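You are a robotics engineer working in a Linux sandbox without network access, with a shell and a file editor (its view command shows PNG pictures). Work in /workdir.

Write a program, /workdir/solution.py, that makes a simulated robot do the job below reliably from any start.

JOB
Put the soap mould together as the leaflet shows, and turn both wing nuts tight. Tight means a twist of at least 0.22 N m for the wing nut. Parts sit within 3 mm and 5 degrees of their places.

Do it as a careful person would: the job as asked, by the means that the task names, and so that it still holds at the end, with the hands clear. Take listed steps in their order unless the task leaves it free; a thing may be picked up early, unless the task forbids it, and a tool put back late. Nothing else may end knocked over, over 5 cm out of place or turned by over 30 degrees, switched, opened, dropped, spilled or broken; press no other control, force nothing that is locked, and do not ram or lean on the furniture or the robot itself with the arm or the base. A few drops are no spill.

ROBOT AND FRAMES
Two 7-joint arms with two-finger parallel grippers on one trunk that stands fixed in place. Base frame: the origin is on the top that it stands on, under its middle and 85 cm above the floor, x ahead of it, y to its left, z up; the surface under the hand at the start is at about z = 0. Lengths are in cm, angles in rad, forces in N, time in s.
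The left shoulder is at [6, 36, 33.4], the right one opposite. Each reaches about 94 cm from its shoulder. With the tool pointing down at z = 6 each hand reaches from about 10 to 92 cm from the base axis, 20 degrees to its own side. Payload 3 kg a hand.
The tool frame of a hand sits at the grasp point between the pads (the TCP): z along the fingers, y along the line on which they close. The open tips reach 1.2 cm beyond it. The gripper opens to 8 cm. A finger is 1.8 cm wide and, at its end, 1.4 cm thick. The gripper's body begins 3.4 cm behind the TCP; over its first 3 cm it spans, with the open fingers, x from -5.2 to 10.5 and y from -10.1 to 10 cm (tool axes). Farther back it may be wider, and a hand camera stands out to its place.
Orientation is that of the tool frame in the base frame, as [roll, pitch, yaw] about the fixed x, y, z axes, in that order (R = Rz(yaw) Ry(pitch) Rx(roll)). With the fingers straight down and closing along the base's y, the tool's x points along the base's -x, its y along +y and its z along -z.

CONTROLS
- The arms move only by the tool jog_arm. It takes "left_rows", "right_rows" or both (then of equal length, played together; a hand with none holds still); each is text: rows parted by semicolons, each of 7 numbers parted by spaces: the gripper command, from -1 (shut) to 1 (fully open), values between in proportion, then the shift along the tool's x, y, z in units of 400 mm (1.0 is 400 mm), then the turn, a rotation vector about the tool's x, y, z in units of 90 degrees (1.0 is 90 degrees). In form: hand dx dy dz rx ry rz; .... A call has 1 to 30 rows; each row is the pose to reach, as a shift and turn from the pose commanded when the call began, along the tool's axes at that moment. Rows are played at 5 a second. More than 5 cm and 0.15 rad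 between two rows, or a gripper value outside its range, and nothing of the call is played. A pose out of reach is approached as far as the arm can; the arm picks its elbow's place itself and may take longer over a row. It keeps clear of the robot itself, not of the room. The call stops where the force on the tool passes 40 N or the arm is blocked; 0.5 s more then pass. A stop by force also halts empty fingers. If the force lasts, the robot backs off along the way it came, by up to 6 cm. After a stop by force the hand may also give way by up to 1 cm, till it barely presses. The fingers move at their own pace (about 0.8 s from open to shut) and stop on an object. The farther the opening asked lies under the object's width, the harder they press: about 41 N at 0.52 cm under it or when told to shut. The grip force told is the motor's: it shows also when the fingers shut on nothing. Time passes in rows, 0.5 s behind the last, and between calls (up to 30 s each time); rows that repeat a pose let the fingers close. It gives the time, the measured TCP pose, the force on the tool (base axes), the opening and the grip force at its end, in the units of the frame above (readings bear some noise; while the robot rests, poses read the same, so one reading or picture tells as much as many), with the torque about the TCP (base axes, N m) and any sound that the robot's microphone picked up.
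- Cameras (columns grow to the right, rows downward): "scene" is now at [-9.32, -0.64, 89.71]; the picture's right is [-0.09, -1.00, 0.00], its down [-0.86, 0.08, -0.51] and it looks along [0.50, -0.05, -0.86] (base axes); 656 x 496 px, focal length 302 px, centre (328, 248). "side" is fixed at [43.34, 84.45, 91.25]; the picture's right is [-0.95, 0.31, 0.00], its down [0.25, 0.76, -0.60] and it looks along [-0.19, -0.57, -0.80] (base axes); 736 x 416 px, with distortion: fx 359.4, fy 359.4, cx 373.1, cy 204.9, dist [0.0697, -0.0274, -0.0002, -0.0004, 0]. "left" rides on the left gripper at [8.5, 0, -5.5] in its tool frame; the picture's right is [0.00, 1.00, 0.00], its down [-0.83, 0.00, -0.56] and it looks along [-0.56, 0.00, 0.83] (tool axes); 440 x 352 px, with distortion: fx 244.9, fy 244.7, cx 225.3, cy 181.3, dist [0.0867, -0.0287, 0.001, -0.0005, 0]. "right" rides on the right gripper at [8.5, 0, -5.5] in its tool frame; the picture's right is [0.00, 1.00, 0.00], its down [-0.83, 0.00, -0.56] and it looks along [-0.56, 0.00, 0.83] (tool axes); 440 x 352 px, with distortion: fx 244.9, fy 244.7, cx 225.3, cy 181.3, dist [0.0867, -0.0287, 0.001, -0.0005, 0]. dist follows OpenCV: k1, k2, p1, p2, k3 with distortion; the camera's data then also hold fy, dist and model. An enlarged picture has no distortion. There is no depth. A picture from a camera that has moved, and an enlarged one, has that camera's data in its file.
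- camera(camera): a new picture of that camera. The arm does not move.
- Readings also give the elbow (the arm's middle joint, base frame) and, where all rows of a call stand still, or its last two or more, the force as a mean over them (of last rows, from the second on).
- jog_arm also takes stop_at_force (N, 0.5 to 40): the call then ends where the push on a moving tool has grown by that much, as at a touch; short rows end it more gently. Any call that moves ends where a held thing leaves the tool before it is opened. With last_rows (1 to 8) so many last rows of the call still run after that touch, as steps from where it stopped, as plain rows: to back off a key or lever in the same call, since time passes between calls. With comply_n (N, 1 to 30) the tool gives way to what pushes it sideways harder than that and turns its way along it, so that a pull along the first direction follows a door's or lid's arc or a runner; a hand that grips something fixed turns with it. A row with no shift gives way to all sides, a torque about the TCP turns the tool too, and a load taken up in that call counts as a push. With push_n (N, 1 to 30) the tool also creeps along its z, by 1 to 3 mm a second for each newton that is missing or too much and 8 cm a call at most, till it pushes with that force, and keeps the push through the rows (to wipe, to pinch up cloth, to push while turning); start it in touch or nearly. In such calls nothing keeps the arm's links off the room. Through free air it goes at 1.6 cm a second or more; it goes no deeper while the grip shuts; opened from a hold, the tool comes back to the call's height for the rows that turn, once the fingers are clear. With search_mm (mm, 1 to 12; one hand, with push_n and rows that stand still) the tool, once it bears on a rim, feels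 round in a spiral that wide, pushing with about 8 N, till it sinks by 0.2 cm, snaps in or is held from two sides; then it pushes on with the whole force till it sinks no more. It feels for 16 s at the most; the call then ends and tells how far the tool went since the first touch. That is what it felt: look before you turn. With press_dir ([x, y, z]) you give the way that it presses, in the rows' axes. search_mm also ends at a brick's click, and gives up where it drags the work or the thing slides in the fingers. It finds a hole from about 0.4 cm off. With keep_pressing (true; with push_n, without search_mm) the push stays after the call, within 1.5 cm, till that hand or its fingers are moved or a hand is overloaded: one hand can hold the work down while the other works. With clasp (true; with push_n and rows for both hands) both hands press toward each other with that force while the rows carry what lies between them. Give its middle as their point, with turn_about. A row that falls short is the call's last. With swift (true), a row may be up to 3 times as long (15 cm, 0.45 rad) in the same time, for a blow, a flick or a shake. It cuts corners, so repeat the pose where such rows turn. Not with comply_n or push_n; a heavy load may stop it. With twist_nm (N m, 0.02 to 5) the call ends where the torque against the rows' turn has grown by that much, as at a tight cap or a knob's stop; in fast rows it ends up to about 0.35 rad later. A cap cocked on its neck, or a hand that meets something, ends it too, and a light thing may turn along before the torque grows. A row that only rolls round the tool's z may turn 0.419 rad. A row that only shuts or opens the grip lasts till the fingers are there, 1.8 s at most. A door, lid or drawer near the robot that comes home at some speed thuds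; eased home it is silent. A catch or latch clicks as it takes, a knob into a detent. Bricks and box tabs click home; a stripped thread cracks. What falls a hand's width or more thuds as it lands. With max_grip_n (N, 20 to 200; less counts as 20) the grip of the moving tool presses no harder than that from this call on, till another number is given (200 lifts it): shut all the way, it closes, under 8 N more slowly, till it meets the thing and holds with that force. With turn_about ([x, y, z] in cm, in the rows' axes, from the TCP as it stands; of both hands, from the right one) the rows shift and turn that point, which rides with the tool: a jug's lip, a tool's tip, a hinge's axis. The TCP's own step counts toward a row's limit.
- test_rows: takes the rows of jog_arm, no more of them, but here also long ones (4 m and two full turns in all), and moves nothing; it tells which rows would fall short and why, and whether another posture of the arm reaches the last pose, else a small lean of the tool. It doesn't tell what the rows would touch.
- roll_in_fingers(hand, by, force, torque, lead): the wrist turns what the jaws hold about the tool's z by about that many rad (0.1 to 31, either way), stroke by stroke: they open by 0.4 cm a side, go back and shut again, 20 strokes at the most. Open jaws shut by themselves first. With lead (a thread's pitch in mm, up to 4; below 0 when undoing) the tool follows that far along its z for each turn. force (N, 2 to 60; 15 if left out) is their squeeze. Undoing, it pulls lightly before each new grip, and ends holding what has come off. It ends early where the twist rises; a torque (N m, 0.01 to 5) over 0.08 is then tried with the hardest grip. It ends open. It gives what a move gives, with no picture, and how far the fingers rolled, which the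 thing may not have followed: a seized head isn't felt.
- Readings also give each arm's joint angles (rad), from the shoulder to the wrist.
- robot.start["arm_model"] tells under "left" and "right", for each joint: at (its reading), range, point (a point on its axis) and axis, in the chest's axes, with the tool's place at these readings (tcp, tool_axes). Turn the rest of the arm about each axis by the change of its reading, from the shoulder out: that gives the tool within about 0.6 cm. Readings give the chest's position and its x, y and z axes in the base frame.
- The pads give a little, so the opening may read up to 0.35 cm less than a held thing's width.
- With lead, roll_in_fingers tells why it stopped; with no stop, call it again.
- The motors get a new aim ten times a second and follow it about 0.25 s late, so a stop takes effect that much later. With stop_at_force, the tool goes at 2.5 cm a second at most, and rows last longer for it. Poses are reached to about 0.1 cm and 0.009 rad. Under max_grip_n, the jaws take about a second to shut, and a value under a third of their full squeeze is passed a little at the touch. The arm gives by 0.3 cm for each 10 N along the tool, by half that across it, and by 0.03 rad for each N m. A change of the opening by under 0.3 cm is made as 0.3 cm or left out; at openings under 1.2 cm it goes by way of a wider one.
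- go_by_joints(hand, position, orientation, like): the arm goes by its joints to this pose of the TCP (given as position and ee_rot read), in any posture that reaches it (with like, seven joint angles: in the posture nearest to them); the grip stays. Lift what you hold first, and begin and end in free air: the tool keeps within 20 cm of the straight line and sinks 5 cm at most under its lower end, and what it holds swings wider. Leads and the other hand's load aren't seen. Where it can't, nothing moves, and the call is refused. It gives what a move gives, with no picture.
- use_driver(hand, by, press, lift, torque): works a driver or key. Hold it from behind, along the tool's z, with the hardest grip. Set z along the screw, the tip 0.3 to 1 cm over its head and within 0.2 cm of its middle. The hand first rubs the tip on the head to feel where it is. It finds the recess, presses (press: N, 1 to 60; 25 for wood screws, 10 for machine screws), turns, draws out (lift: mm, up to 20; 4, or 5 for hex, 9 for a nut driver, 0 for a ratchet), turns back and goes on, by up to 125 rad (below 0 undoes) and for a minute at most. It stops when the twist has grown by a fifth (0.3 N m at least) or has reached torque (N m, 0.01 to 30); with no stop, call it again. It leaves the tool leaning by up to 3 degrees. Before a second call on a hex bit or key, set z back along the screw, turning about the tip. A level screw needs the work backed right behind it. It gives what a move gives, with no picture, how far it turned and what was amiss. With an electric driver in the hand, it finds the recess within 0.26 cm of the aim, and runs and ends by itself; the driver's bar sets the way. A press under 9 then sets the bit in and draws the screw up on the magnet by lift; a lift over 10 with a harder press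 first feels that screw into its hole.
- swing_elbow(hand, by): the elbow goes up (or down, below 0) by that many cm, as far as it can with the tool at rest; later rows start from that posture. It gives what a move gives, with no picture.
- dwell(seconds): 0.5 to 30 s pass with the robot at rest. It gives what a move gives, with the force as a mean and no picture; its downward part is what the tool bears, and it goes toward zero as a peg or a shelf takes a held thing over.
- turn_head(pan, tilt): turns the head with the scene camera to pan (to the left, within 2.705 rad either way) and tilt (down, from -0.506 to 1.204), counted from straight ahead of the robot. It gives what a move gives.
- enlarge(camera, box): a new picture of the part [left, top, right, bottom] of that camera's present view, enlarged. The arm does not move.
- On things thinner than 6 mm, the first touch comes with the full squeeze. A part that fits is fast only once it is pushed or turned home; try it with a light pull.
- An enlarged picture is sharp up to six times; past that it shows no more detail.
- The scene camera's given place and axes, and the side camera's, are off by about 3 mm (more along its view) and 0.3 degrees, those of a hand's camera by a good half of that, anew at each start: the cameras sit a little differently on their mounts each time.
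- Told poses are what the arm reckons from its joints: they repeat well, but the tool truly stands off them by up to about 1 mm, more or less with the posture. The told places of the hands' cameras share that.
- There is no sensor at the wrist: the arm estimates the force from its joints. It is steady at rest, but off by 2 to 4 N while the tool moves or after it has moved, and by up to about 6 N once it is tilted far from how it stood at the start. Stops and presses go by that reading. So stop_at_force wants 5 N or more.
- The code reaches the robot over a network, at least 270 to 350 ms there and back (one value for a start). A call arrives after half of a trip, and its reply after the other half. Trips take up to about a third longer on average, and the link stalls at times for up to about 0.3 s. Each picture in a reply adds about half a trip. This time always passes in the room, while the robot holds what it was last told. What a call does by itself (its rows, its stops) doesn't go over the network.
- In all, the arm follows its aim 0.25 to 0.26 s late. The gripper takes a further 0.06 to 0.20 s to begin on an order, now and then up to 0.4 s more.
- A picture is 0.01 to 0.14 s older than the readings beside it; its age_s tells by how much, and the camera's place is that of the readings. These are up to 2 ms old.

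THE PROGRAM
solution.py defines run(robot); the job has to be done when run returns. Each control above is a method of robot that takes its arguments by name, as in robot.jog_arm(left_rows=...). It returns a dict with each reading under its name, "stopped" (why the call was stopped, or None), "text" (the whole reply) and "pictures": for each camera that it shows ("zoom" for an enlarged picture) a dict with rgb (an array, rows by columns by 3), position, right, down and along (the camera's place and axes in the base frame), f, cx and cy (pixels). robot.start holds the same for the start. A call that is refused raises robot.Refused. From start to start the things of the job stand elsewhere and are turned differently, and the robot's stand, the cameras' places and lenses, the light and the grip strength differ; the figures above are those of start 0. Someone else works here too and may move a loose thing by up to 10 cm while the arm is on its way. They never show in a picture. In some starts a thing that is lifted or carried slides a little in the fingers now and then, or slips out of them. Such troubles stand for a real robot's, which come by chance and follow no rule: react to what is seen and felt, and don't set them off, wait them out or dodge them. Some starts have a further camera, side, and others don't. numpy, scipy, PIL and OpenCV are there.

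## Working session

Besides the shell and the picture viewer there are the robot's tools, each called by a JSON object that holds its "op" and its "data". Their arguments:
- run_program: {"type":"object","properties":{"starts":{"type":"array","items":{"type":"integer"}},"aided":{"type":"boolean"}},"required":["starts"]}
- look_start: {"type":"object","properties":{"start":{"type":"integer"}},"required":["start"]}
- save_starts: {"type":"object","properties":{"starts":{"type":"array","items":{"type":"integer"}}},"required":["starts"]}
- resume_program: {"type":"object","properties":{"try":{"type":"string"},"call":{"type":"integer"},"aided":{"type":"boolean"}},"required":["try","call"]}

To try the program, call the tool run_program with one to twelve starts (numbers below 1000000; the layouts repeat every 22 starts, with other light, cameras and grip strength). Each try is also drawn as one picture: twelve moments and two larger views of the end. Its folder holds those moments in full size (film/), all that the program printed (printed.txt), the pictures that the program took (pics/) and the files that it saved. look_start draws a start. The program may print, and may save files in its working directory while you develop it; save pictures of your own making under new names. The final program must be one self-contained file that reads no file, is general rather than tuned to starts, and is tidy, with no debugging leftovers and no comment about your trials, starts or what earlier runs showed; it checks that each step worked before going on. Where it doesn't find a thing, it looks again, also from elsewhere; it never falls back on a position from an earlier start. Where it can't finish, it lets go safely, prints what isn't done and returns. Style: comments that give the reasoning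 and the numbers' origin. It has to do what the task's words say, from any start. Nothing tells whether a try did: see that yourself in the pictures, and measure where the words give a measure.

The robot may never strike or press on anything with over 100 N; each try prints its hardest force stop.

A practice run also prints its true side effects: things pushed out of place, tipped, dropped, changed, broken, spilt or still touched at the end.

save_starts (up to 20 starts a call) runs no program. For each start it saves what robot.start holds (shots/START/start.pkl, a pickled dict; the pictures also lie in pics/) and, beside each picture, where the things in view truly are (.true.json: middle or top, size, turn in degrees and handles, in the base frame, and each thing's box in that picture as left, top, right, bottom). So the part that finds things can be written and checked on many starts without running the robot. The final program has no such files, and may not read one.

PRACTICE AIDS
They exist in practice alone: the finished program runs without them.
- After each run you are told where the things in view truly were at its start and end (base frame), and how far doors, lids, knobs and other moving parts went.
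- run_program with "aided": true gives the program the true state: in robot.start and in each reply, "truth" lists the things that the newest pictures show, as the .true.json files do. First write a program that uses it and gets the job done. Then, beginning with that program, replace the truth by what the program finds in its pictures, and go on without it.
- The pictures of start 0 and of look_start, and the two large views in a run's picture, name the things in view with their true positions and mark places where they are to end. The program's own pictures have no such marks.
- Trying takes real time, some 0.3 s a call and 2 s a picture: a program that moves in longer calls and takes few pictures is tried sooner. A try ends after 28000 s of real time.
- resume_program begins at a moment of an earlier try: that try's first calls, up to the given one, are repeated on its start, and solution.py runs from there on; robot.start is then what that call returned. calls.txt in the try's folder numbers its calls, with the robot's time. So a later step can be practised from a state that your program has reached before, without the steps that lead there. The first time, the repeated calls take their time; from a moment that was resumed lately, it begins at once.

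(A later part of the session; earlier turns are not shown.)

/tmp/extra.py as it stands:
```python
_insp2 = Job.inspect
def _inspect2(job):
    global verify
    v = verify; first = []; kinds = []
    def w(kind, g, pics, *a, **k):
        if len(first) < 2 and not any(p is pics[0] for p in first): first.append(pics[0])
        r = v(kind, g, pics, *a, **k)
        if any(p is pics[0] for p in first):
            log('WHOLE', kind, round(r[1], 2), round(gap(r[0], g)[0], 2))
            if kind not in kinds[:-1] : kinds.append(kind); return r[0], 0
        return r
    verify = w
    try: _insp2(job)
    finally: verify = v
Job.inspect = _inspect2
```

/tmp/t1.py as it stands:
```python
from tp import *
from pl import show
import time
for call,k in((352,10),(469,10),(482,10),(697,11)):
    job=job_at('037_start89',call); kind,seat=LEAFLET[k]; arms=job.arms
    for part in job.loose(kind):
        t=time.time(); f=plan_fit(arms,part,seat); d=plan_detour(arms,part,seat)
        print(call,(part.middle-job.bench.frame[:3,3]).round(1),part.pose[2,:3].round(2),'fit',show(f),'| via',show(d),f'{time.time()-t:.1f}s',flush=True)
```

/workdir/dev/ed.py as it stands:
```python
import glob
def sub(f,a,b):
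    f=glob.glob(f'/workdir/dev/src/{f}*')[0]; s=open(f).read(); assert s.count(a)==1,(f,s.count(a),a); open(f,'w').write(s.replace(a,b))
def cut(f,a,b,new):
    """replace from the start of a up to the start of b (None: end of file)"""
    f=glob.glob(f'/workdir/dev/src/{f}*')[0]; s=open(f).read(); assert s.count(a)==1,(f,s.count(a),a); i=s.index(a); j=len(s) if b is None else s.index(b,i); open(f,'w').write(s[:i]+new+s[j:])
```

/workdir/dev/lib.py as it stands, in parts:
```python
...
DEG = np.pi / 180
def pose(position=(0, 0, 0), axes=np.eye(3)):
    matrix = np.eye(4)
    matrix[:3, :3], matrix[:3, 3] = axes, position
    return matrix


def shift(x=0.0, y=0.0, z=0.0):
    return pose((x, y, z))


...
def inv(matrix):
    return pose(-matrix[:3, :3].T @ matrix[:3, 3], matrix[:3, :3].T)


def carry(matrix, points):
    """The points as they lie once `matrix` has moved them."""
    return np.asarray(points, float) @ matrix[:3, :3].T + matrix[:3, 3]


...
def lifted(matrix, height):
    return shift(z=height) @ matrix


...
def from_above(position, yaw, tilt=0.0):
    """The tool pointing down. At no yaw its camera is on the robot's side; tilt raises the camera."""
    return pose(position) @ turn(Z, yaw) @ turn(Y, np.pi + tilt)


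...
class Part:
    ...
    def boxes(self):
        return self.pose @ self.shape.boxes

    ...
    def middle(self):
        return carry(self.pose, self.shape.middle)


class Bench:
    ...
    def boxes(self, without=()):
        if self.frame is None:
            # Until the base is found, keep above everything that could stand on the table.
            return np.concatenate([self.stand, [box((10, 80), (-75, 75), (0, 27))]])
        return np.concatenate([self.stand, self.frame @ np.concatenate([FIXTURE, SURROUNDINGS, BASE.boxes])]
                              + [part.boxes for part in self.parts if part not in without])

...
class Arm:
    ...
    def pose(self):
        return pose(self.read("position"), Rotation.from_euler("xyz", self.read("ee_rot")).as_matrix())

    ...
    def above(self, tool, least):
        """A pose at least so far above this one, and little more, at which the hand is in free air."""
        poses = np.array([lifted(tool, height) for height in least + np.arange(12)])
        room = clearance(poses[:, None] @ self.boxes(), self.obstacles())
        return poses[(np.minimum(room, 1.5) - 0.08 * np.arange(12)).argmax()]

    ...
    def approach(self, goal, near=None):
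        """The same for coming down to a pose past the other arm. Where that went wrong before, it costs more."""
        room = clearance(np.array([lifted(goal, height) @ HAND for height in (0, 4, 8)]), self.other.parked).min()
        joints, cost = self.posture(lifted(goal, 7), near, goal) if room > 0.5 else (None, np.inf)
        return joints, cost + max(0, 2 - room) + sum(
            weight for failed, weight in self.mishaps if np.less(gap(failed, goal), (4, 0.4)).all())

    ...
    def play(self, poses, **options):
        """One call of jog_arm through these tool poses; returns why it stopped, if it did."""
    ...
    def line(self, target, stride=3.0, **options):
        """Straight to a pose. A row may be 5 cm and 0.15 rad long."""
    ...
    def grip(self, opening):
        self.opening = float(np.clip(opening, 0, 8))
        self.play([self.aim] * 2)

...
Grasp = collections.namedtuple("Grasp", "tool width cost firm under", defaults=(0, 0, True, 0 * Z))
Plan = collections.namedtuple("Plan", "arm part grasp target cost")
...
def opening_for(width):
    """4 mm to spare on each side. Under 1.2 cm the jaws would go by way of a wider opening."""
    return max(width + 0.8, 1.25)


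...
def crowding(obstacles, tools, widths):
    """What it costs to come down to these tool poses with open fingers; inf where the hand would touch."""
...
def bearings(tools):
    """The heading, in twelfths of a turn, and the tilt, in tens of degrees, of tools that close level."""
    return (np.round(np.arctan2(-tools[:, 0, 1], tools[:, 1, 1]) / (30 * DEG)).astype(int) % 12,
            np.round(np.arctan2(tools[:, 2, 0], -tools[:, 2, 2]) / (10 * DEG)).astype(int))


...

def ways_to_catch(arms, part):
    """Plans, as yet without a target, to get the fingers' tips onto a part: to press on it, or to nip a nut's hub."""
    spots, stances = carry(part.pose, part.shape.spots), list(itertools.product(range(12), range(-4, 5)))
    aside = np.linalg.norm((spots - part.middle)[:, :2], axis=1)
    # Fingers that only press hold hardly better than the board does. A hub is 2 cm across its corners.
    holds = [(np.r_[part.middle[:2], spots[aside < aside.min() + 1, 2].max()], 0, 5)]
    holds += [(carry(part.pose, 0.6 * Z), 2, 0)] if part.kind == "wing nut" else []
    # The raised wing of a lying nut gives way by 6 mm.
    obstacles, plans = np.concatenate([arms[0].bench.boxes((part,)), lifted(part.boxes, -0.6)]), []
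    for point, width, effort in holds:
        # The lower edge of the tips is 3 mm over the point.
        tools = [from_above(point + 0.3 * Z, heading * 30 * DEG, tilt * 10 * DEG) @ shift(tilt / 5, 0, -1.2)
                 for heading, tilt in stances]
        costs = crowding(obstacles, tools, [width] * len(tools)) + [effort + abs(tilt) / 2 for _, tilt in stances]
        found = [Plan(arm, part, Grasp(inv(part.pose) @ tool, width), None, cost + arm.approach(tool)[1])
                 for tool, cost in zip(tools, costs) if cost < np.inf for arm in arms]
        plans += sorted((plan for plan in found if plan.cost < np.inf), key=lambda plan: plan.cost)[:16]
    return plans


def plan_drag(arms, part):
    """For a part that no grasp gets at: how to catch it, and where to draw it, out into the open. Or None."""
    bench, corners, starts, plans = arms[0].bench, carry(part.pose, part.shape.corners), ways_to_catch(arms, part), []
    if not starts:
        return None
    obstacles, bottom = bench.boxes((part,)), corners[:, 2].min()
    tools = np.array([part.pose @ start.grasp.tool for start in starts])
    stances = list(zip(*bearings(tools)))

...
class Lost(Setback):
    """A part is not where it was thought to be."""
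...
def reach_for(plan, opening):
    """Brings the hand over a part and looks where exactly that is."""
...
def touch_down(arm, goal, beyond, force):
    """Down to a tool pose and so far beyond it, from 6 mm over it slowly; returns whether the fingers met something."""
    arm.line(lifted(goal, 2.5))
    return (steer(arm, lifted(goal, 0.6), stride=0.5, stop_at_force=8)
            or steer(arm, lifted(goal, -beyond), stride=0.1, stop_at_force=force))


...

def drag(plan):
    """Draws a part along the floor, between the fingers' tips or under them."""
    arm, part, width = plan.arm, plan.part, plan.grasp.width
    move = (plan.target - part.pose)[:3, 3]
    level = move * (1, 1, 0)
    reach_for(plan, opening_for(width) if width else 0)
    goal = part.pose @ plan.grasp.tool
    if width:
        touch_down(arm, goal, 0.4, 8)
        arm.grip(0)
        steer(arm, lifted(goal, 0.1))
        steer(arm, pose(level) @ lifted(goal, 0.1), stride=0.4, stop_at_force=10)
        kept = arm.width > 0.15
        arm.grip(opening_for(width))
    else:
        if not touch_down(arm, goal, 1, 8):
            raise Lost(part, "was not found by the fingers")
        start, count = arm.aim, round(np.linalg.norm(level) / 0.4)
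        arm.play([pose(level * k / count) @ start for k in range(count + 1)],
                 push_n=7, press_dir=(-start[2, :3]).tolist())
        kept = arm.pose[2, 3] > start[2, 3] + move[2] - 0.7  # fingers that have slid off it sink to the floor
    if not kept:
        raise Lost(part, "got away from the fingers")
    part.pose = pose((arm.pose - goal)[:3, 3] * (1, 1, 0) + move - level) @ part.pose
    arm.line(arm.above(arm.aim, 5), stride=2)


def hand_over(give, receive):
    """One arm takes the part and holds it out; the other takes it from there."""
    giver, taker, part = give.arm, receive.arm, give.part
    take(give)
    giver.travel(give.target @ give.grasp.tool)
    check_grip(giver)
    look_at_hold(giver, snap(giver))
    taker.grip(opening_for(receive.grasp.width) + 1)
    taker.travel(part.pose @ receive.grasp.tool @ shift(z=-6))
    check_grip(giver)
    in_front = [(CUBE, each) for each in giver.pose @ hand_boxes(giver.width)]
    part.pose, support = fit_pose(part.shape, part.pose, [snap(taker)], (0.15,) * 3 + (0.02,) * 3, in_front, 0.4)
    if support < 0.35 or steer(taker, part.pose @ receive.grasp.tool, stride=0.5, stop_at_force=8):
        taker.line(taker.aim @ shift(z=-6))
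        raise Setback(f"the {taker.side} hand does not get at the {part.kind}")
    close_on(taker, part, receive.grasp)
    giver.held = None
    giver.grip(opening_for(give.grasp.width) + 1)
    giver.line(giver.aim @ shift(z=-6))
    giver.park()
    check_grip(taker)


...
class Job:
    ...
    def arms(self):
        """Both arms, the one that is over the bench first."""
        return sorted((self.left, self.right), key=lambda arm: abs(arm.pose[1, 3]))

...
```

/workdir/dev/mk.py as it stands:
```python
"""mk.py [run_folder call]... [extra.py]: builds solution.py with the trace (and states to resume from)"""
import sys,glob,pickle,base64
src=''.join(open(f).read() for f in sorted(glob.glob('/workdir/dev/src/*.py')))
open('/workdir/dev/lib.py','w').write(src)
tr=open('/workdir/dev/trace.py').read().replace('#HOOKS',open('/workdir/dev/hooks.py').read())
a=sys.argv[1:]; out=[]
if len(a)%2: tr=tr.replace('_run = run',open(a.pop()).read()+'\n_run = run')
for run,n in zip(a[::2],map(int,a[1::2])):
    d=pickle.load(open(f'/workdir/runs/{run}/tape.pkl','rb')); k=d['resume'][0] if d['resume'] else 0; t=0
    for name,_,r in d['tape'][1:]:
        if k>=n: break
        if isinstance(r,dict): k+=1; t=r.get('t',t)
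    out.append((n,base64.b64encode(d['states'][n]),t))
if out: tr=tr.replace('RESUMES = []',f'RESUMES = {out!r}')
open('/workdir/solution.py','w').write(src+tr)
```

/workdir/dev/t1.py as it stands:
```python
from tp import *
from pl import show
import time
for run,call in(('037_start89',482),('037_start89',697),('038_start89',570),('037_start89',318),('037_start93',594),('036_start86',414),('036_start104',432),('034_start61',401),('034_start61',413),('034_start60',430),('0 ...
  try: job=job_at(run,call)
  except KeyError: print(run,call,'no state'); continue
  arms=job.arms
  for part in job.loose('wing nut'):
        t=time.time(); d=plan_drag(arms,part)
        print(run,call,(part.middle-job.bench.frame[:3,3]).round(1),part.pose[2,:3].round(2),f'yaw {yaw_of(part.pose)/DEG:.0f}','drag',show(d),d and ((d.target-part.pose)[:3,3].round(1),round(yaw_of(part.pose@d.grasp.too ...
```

```bash
cd /workdir && f(){ echo "== $1 $2"; awk -v a=$2 -v b=$3 '$1>=a && $1<=b' runs/039_start$1/log.txt | grep -E "jog|fit_pose|drag [lr]" | sed 's/  */ /g' | cut -c1-200; }; f 89 64 71; f 89 79 86; f 23 52 60; f 104 47 55;  f 61 47 56; f 61 169 176; f 61 184 191; f 93 72 80; f 23 76 84
```

```text
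== 89 64
 64 149.2 fit_pose -> wing nut 0.50 [-11.84 -13.71 1.75] r[88.4 1. 5.8] moved [ 0.13 0. 0.03 -0.05 3.52 0.04] 0.0s
 65 150.9 . jog l [ 24.97 -16.07 5.66] F [ 0.3 -0.2 1.4] M [ 0.06 0.21 -0.11] w 2.81 
 66 152.8 . jog l [ 24.87 -16.06 3.86] F [ 0.4 -0.4 1.2] M [ 0.11 0.16 -0.04] w 2.81 {'stop_at_force': 8} 
 67 156.1 . jog l [ 25.02 -16.15 3.14] F [-0.2 -0.2 2.6] M [0.15 0.12 0.09] w 2.81 {'stop_at_force': 8} stopped in row 12 (left hand): TOUCH; the 
 68 157.5 . jog l [ 25.17 -16.32 3.69] F [ 1.5 0.1 11.2] M [ 0.15 0.02 -0.08] w 0.0 
 69 158.7 . jog l [ 24.8 -16.32 3.68] F [-2. -1.5 17.9] M [ 0.05 0.05 -0.09] w 0.0 
 70 160.2 . jog l [ 24.51 -16.33 3.68] F [-0.5 -0.8 0.3] M [ 0.11 0.03 -0.15] w 0.0 {'stop_at_force': 10} stopped in row 4 (left hand): TOUCH; the c 
 71 161.8 . jog l [ 24.51 -16.33 3.67] F [-0.3 -0.6 0.1] M [ 0.08 0.04 -0.15] w 2.81 
== 89 79
 79 178.7 fit_pose -> wing nut 0.72 [-12.04 -13.77 1.75] r[ 90. -16. 3.9] moved [ 0.07 -0.03 0.04 -0.04 0.03 -0.03] 0.0s
 80 180.5 . jog l [ 24.69 -16.16 5.69] F [ 1.3 -0.1 1.1] M [-0.1 0.23 -0.09] w 2.81 
 81 182.3 . jog l [ 24.72 -16.11 3.8 ] F [ 0.2 -1.5 1.4] M [0.15 0.15 0. ] w 2.81 {'stop_at_force': 8} 
 82 185.6 . jog l [ 24.76 -16.14 3.12] F [ 0. -0.1 1.4] M [-0.05 0.04 0.07] w 2.81 {'stop_at_force': 8} stopped in row 12 (left hand): TOUCH; the 
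 83 187.2 . jog l [ 24.91 -16.31 3.7 ] F [ 1.8 -0.9 13.1] M [ 0.17 -0.02 -0.02] w 0.0 
 84 188.4 . jog l [ 24.68 -16.29 3.69] F [ 0.3 -1.4 20.6] M [-0.04 0.03 -0.03] w 0.0 
 85 189.9 . jog l [ 24.31 -16.32 3.67] F [0.7 0.2 2.3] M [ 0.09 -0.05 0.04] w 0.0 {'stop_at_force': 10} stopped in row 3 (left hand): TOUCH; the c 
 86 191.6 . jog l [ 24.31 -16.32 3.66] F [ 0.7 -1.3 -0.9] M [ 0.15 -0.05 0.08] w 2.81 
== 23 52
 53 111.9 fit_pose -> wing nut 0.72 [ 6.41 -15.27 1.71] r[ 88.4 -0.1 -23.7] moved [ 0.07 0. -0.07 0.01 -0.27 0.02] 0.0s
 54 113.7 . jog l [ 42.85 -17.53 5.69] F [-0.2 0.5 -0.1] M [-0.14 -0.13 0.14] w 2.83 
 55 115.5 . jog l [ 42.88 -17.54 3.87] F [-0.5 0. 0.8] M [-0.15 -0.19 0.09] w 2.83 {'stop_at_force': 8} 
 56 118.7 . jog l [ 42.97 -17.57 3.19] F [-0.1 0.3 1.4] M [-0.06 0.1 0.09] w 2.85 {'stop_at_force': 8} stopped in row 12 (left hand): TOUCH; the 
 57 120.1 . jog l [ 43.16 -17.71 3.76] F [1.1 1.5 8.4] M [-0.23 -0.05 0. ] w 0.0 
 58 121.4 . jog l [ 42.91 -17.71 3.75] F [ 0.1 -0.5 16. ] M [-0.05 0.12 -0.03] w 0.0 
 59 122.8 . jog l [ 43.37 -17.81 3.73] F [-0.7 0. 1. ] M [-0.12 -0.1 0.08] w 0.0 {'stop_at_force': 10} stopped in row 3 (left hand): TOUCH; the c 
 60 124.5 . jog l [ 43.37 -17.8 3.72] F [-0.1 -0.8 -0.6] M [-0.07 -0.11 0.08] w 2.81 
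== 104 47
 48 97.5 fit_pose -> wing nut 0.75 [-18.21 -10.61 0.78] r[79.8 -0.6 82.4] moved [ 0.09 -0.03 0.15 0.1 -0.25 -0.03] 0.0s
 49 99.2 . jog l [14.14 -7.58 4.99] F [0.5 0.7 0.8] M [-0.29 -0.12 0.07] w 2.84 
 50 101.0 . jog l [14.15 -7.57 3.2 ] F [ 1.1 -0.5 2.2] M [-0.04 -0.04 0. ] w 2.84 {'stop_at_force': 8} 
 51 103.1 . jog l [14.26 -7.58 2.82] F [ 0.9 -0.7 2.5] M [ 0.05 -0.12 -0.01] w 2.84 {'stop_at_force': 8} stopped in row 6 (left hand): TOUCH; the c 
 52 104.6 . jog l [14.15 -7.55 2.83] F [ 0.1 -0.2 1.7] M [-0.01 -0.11 -0.01] w 0.0 
 53 105.8 . jog l [14.15 -7.56 2.81] F [0.2 1.8 8.3] M [ 0.03 -0.1 0.1 ] w 0.0 
 54 108.7 . jog l [ 12.44 -10.62 2.73] F [ 1.5 -0.7 3.4] M [0.01 0.22 0.22] w 0.0 {'stop_at_force': 10} stopped in row 11 (left hand): TOUCH; the 
 55 110.7 . jog l [ 12.42 -10.61 2.72] F [ 1.4 -0.3 -1.4] M [-0.02 0.2 0.21] w 2.8 
== 61 47
 48 96.6 fit_pose -> wing nut 0.66 [-17.78 -4.89 0.85] r[ 89.9 -17. 4.3] moved [ 0.04 -0.02 -0.06 -0.24 -0.36 0.95] 0.0s
 49 98.5 . jog l [18.92 -7.19 4.74] F [0.3 0. 0.6] M [-0.11 -0.02 -0.12] w 2.79 
 50 100.3 . jog l [18.93 -7.15 2.92] F [ 0. -0.1 0. ] M [-0.1 0. -0.11] w 2.79 {'stop_at_force': 8} 
 51 102.7 . jog l [18.97 -7.22 2.52] F [ 0.1 0. -0.6] M [-0.14 -0.18 -0.02] w 2.81 {'stop_at_force': 8} stopped in row 7 (left hand): TOUCH; the c 
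 52 104.3 . jog l [18.9 -7.14 2.55] F [-0.6 0.1 -0.4] M [0.05 0.01 0.01] w 1.12 
 53 105.6 . jog l [18.91 -7.16 2.54] F [-2.1 2.7 5.3] M [0.13 0.02 0.08] w 1.12 
 54 107.3 . jog l [18.46 -8.26 2.49] F [ 1.1 0.3 -1.5] M [-0.13 0.2 0.08] w 1.12 {'stop_at_force': 10} stopped in row 5 (left hand): the force on the tool passed its limit at 40 N (the readings 
 55 108.8 . jog l [18.45 -8.25 2.51] F [ 0.8 0.9 -0.6] M [-0.18 0.21 0.05] w 2.82 
 56 110.4 . jog l [18.44 -8.24 7.49] F [ 1.2 -0.5 -2.1] M [-0.19 -0.01 0.05] w 2.82 
== 61 169
 169 378.1 fit_pose -> wing nut 0.67 [-17.06 -19.78 1.98] r[153.3 0.2 -93.8] moved [ 0.04 0.02 0.01 0.04 -0.59 0.78] 0.0s
 170 379.9 . jog l [ 19.34 -21.47 5.36] F [ 0.6 -1.1 -0.8] M [ 0.11 0.11 -0.28] w 2.81 
 171 381.8 . jog l [ 19.3 -21.46 3.51] F [ 1.3 -0.8 0.6] M [0.04 0.13 0.05] w 2.81 {'stop_at_force': 8} 
 172 385.1 . jog l [ 19.33 -21.47 2.81] F [ 0.5 -0.4 0.1] M [ 0.11 0.1 -0.19] w 2.81 {'stop_at_force': 8} stopped in row 12 (left hand): TOUCH; the 
 173 386.6 . jog l [ 19.32 -21.47 2.8 ] F [ 1.2 -0.8 -0.4] M [ 0.3 0.06 -0.09] w 0.0 
 174 387.9 . jog l [ 19.32 -21.48 2.98] F [ 1.5 -0.4 -1. ] M [ 0.07 0.12 -0.08] w 0.0 
 175 390.5 . jog l [ 17.81 -18.83 3.02] F [ 2.1 -0.7 -1.8] M [ 0.14 0.02 -0.06] w 0.0 {'stop_at_force': 10} 
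 176 392.0 . jog l [ 17.81 -18.84 3.02] F [ 1.9 -1.2 -1.3] M [0.07 0.01 0. ] w 2.81 
== 61 184
 184 409.4 fit_pose -> wing nut 0.76 [-17.14 -20.06 0.85] r[ 90.2 16. -103.4] moved [-0.05 -0.01 -0.04 0.14 0.16 0.02] 0.0s
 185 411.2 . jog l [ 18.98 -21.59 4.85] F [ 0.7 -1.3 -1.3] M [0. 0.07 0.01] w 2.81 
 186 413.2 . jog l [ 18.9 -21.64 2.87] F [ 1.5 -0.3 -0.5] M [-0.02 0.16 0.11] w 2.81 {'stop_at_force': 8} 
 187 416.3 . jog l [ 18.92 -21.69 2.27] F [ 0.8 -0.7 -0.8] M [0.08 0.02 0.06] w 2.81 {'stop_at_force': 8} stopped in row 11 (left hand): TOUCH; the 
 188 417.8 . jog l [ 19.08 -21.92 2.89] F [ 0.9 -1.2 10.8] M [-0.09 -0.02 0.09] w 0.0 
 189 419.0 . jog l [ 19.03 -21.79 2.87] F [ 2. -0.8 21.3] M [ 0.02 -0.3 -0.04] w 0.0 
 190 420.8 . jog l [ 18.68 -21.07 2.84] F [ 0.6 -0.7 2.9] M [0.27 0.04 0.18] w 0.0 {'stop_at_force': 10} stopped in row 4 (left hand): TOUCH; the c 
 191 422.2 . jog l [ 18.71 -21.07 2.75] F [ 0.5 0.2 -0.1] M [ 0.11 -0.01 0.1 ] w 2.81 
== 93 72
 72 161.9 fit_pose -> wing nut 0.67 [-22.56 -16.21 0.86] r[ 90.1 16. -178.8] moved [-0. -0. -0.01 -0.07 0.44 -0.02] 0.0s
 73 163.6 . jog l [ 14.03 -17.36 4.77] F [0.9 1.3 2.1] M [ 0. -0.2 0.07] w 2.76 
 74 165.4 . jog l [ 14.09 -17.36 2.96] F [1.2 2.2 1.4] M [-0.25 -0.02 0.08] w 2.76 {'stop_at_force': 8} 
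 75 168.6 . jog l [ 13.99 -17.34 1.94] F [-0.4 2.3 -0.4] M [-0.27 -0.19 0.07] w 2.76 {'stop_at_force': 8} 
 76 170.3 . jog l [ 14.03 -17.38 2.06] F [-0.1 3. 3.7] M [-0.35 -0.14 0. ] w 1.14 
 77 171.6 . jog l [ 14.02 -17.36 2.2 ] F [-0.2 2.5 -2.2] M [-0.36 -0.08 -0.05] w 1.14 
 78 174.3 . jog l [ 15.53 -19.9 2.42] F [ 1. 4.3 -0.2] M [-0.62 -0.03 -0.09] w 1.14 {'stop_at_force': 10} 
 79 175.8 . jog l [ 15.59 -19.91 2.4 ] F [-0.1 3.9 -0.3] M [-0.61 -0.19 -0.21] w 2.85 
 80 177.6 . jog l [ 15.58 -19.91 7.42] F [-0.2 0.6 -1.9] M [-0.03 -0.1 -0.02] w 2.85 
== 23 76
 76 175.7 fit_pose -> wing nut 0.67 [-12.28 -13.81 1.7 ] r[ 89.7 -16.2 2.3] moved [ 0.05 -0.02 -0.03 -0.17 0.41 0.21] 0.0s
 77 177.5 . jog l [ 24.44 -16.13 5.71] F [-0.3 0.5 -0.8] M [-0.13 -0.16 0.09] w 2.81 
 78 179.3 . jog l [ 24.47 -16.13 3.84] F [ 0.7 -0.7 -0.5] M [-0.04 -0.01 0.22] w 2.81 {'stop_at_force': 8} 
 79 182.6 . jog l [ 24.43 -16.21 2.92] F [0.7 0.7 3. ] M [-0.13 -0.1 0.26] w 2.79 {'stop_at_force': 8} 
 80 184.2 . jog l [ 24.5 -16.09 2.86] F [1.1 0.7 2.3] M [ 0.01 -0.12 0.19] w 1.24 
 81 185.4 . jog l [ 24.43 -16.13 3.19] F [ 0.3 -0.1 -1.8] M [-0.08 -0.1 0.08] w 1.24 
 82 188.1 . jog l [ 23.01 -13.59 3.38] F [ 0.4 0.2 -2.2] M [-0.03 -0.06 -0.03] w 1.24 {'stop_at_force': 10} 
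 83 189.8 . jog l [ 23.01 -13.6 3.37] F [ 0.5 0.3 -1.9] M [-0.05 -0.04 -0.03] w 2.83 
 84 191.4 . jog l [ 22.94 -13.59 8.34] F [ 1.1 0.1 -2.5] M [-0.05 0.05 0. ] w 2.83 
```

```bash
cd /workdir
cat > /tmp/edit.py <<'EOF'
from ed import *
cut('70','def drag(plan):','def hand_over(','''def drag(plan):
    """Draws a part along the floor under the fingers' tips, which are shut or have a nut's hub wedged between them."""
    arm, part, width = plan.arm, plan.part, plan.grasp.width
    move = (plan.target - part.pose)[:3, 3]
    level, opening = move * (1, 1, 0), opening_for(width) if width else 0
    reach_for(plan, opening)
    touched = touch_down(arm, part.pose @ plan.grasp.tool, 0.4 if width else 1, 8)
    if width:
        arm.grip(1.35)  # shut any further, the pads would ride up over the hub
    elif not touched:
        raise Lost(part, "was not found by the fingers")
    start, count = arm.pose, round(np.linalg.norm(level) / 0.4)
    arm.play([pose(level * k / count) @ arm.aim for k in range(count + 1)],
             push_n=7, press_dir=(-start[2, :3]).tolist())
    went = (arm.pose - start)[:3, 3]
    if went[2] < move[2] - 0.7:
        raise Lost(part, "got away from under the fingers")
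    part.pose = pose(went * (1, 1, 0) + move - level) @ part.pose
    arm.grip(opening)
    arm.line(arm.above(arm.aim, 5), stride=2)


''')
cut('60','def ways_to_catch(arms, part):','def plan_drag(','''def ways_to_catch(arms, part):
    """Plans, as yet without a target, to get the fingers' tips onto a part, or astride a nut's hub."""
    spots = carry(part.pose, part.shape.spots)
    aside = np.linalg.norm((spots - part.middle)[:, :2], axis=1)
    # Fingers flat on a part hold it no better than the board does; a wedged hub, 2 cm across its corners, is safer.
    holds = [(np.r_[part.middle[:2], spots[aside < aside.min() + 1, 2].max()], 0, 5)]
    holds += [(carry(part.pose, 0.6 * Z), 2, 0)] if part.kind == "wing nut" else []
    # The raised wing of a lying nut gives way by 6 mm.
    obstacles, plans = np.concatenate([arms[0].bench.boxes((part,)), lifted(part.boxes, -0.6)]), []
    for point, width, effort in holds:
        # The lower edge of the tips is 3 mm over the point. Astride, they close across the hub to within 33 degrees.
        tools = np.array([from_above(point + 0.3 * Z, heading * 30 * DEG, tilt * 10 * DEG) @ shift(tilt / 5, 0, -1.2)
                          for heading in range(12) for tilt in range(-4, 5)])
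        tools = tools[np.abs(tools[:, :3, 1] @ part.pose[:3, 2]) < 0.55] if width else tools
        costs = crowding(obstacles, tools, [width] * len(tools)) + effort + np.abs(bearings(tools)[1]) / 2
        found = [Plan(arm, part, Grasp(inv(part.pose) @ tool, width), None, cost + arm.approach(tool)[1])
                 for tool, cost in zip(tools, costs) if cost < np.inf for arm in arms]
        plans += sorted((plan for plan in found if plan.cost < np.inf), key=lambda plan: plan.cost)[:16]
    return plans


''')
EOF
PYTHONPATH=dev python /tmp/edit.py && dev/py dev/t1.py && python dev/mk.py 038_start89 544
```

```text
037_start89 482 [  6.  -16.2   1.7] [-0.28  0.96  0.  ] yaw -23 drag l c-4.0 s-0.4 w2 tilt 10->10 up0.00 at [ 43. -23.] (array([ 0., -6.,  0.]), 90) 1.5s
037_start89 482 [-12.8  21.5   2. ] [0. 0. 1.] yaw 136 drag r c-13.0 s0.0 w2 tilt 0->0 up1.00 at [22. 17.] (array([-1.5, -2.6,  0. ]), 0) 8.4s
037_start89 697 [  6.  -16.2   1.7] [-0.28  0.96  0.  ] yaw -23 drag l c-4.0 s-0.4 w2 tilt 10->10 up0.00 at [ 43. -23.] (array([ 0., -6.,  0.]), 90) 1.2s
038_start89 570 no state
037_start89 318 no state
037_start93 594 [-17.7 -23.7   0.9] [-0.28  0.96  0.  ] yaw 172 drag l c-7.6 s-0.4 w2 tilt -10->-10 up0.00 at [ 14. -18.] (array([-5. ,  8.7,  0. ]), 60) 4.7s
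036_start86 414 [-17.6 -24.6   0.6] [-0.29  0.95 -0.05] yaw -168 drag l c-2.5 s-0.8 w0 tilt 30->30 up-0.05 at [ 11. -12.] (array([-3. ,  5.2,  0. ]), 180) 5.5s
036_start104 432 [-17.4 -10.8   1. ] [0.01 0.98 0.18] yaw 83 drag l c-10.0 s0.0 w2 tilt 30->30 up0.18 at [ 10. -13.] (array([-3. , -5.2,  0. ]), -180) 6.5s
034_start61 401 [-17.6 -19.7   1. ] [ 0.01  0.49 -0.87] yaw -94 drag l c-12.1 s0.0 w2 tilt 0->0 up-0.87 at [ 17. -20.] (array([-2.6,  1.5,  0. ]), 30) 4.3s
034_start61 413 [-19.6 -18.3   1.1] [ 0.02  0.01 -1.  ] yaw -94 drag l c-11.5 s0.0 w2 tilt 30->30 up-1.00 at [ 17. -23.] (array([ 0., -3.,  0.]), 180) 5.6s
034_start60 430 [-20.5 -15.7   0.8] [0.26 0.97 0.  ] yaw 86 drag l c-9.3 s0.5 w2 tilt 40->40 up0.00 at [ 10. -15.] (array([ 0., -3.,  0.]), -180) 5.8s
033_start36 380 [-18.  -17.    0.8] [ 0.    0.83 -0.56] yaw -68 drag l c-11.7 s0.0 w2 tilt 0->0 up-0.56 at [ 17. -20.] (array([-2.6, -1.5,  0. ]), 30) 8.0s
```

```bash
cd /workdir && python dev/mk.py
```

```text
(no output)
```

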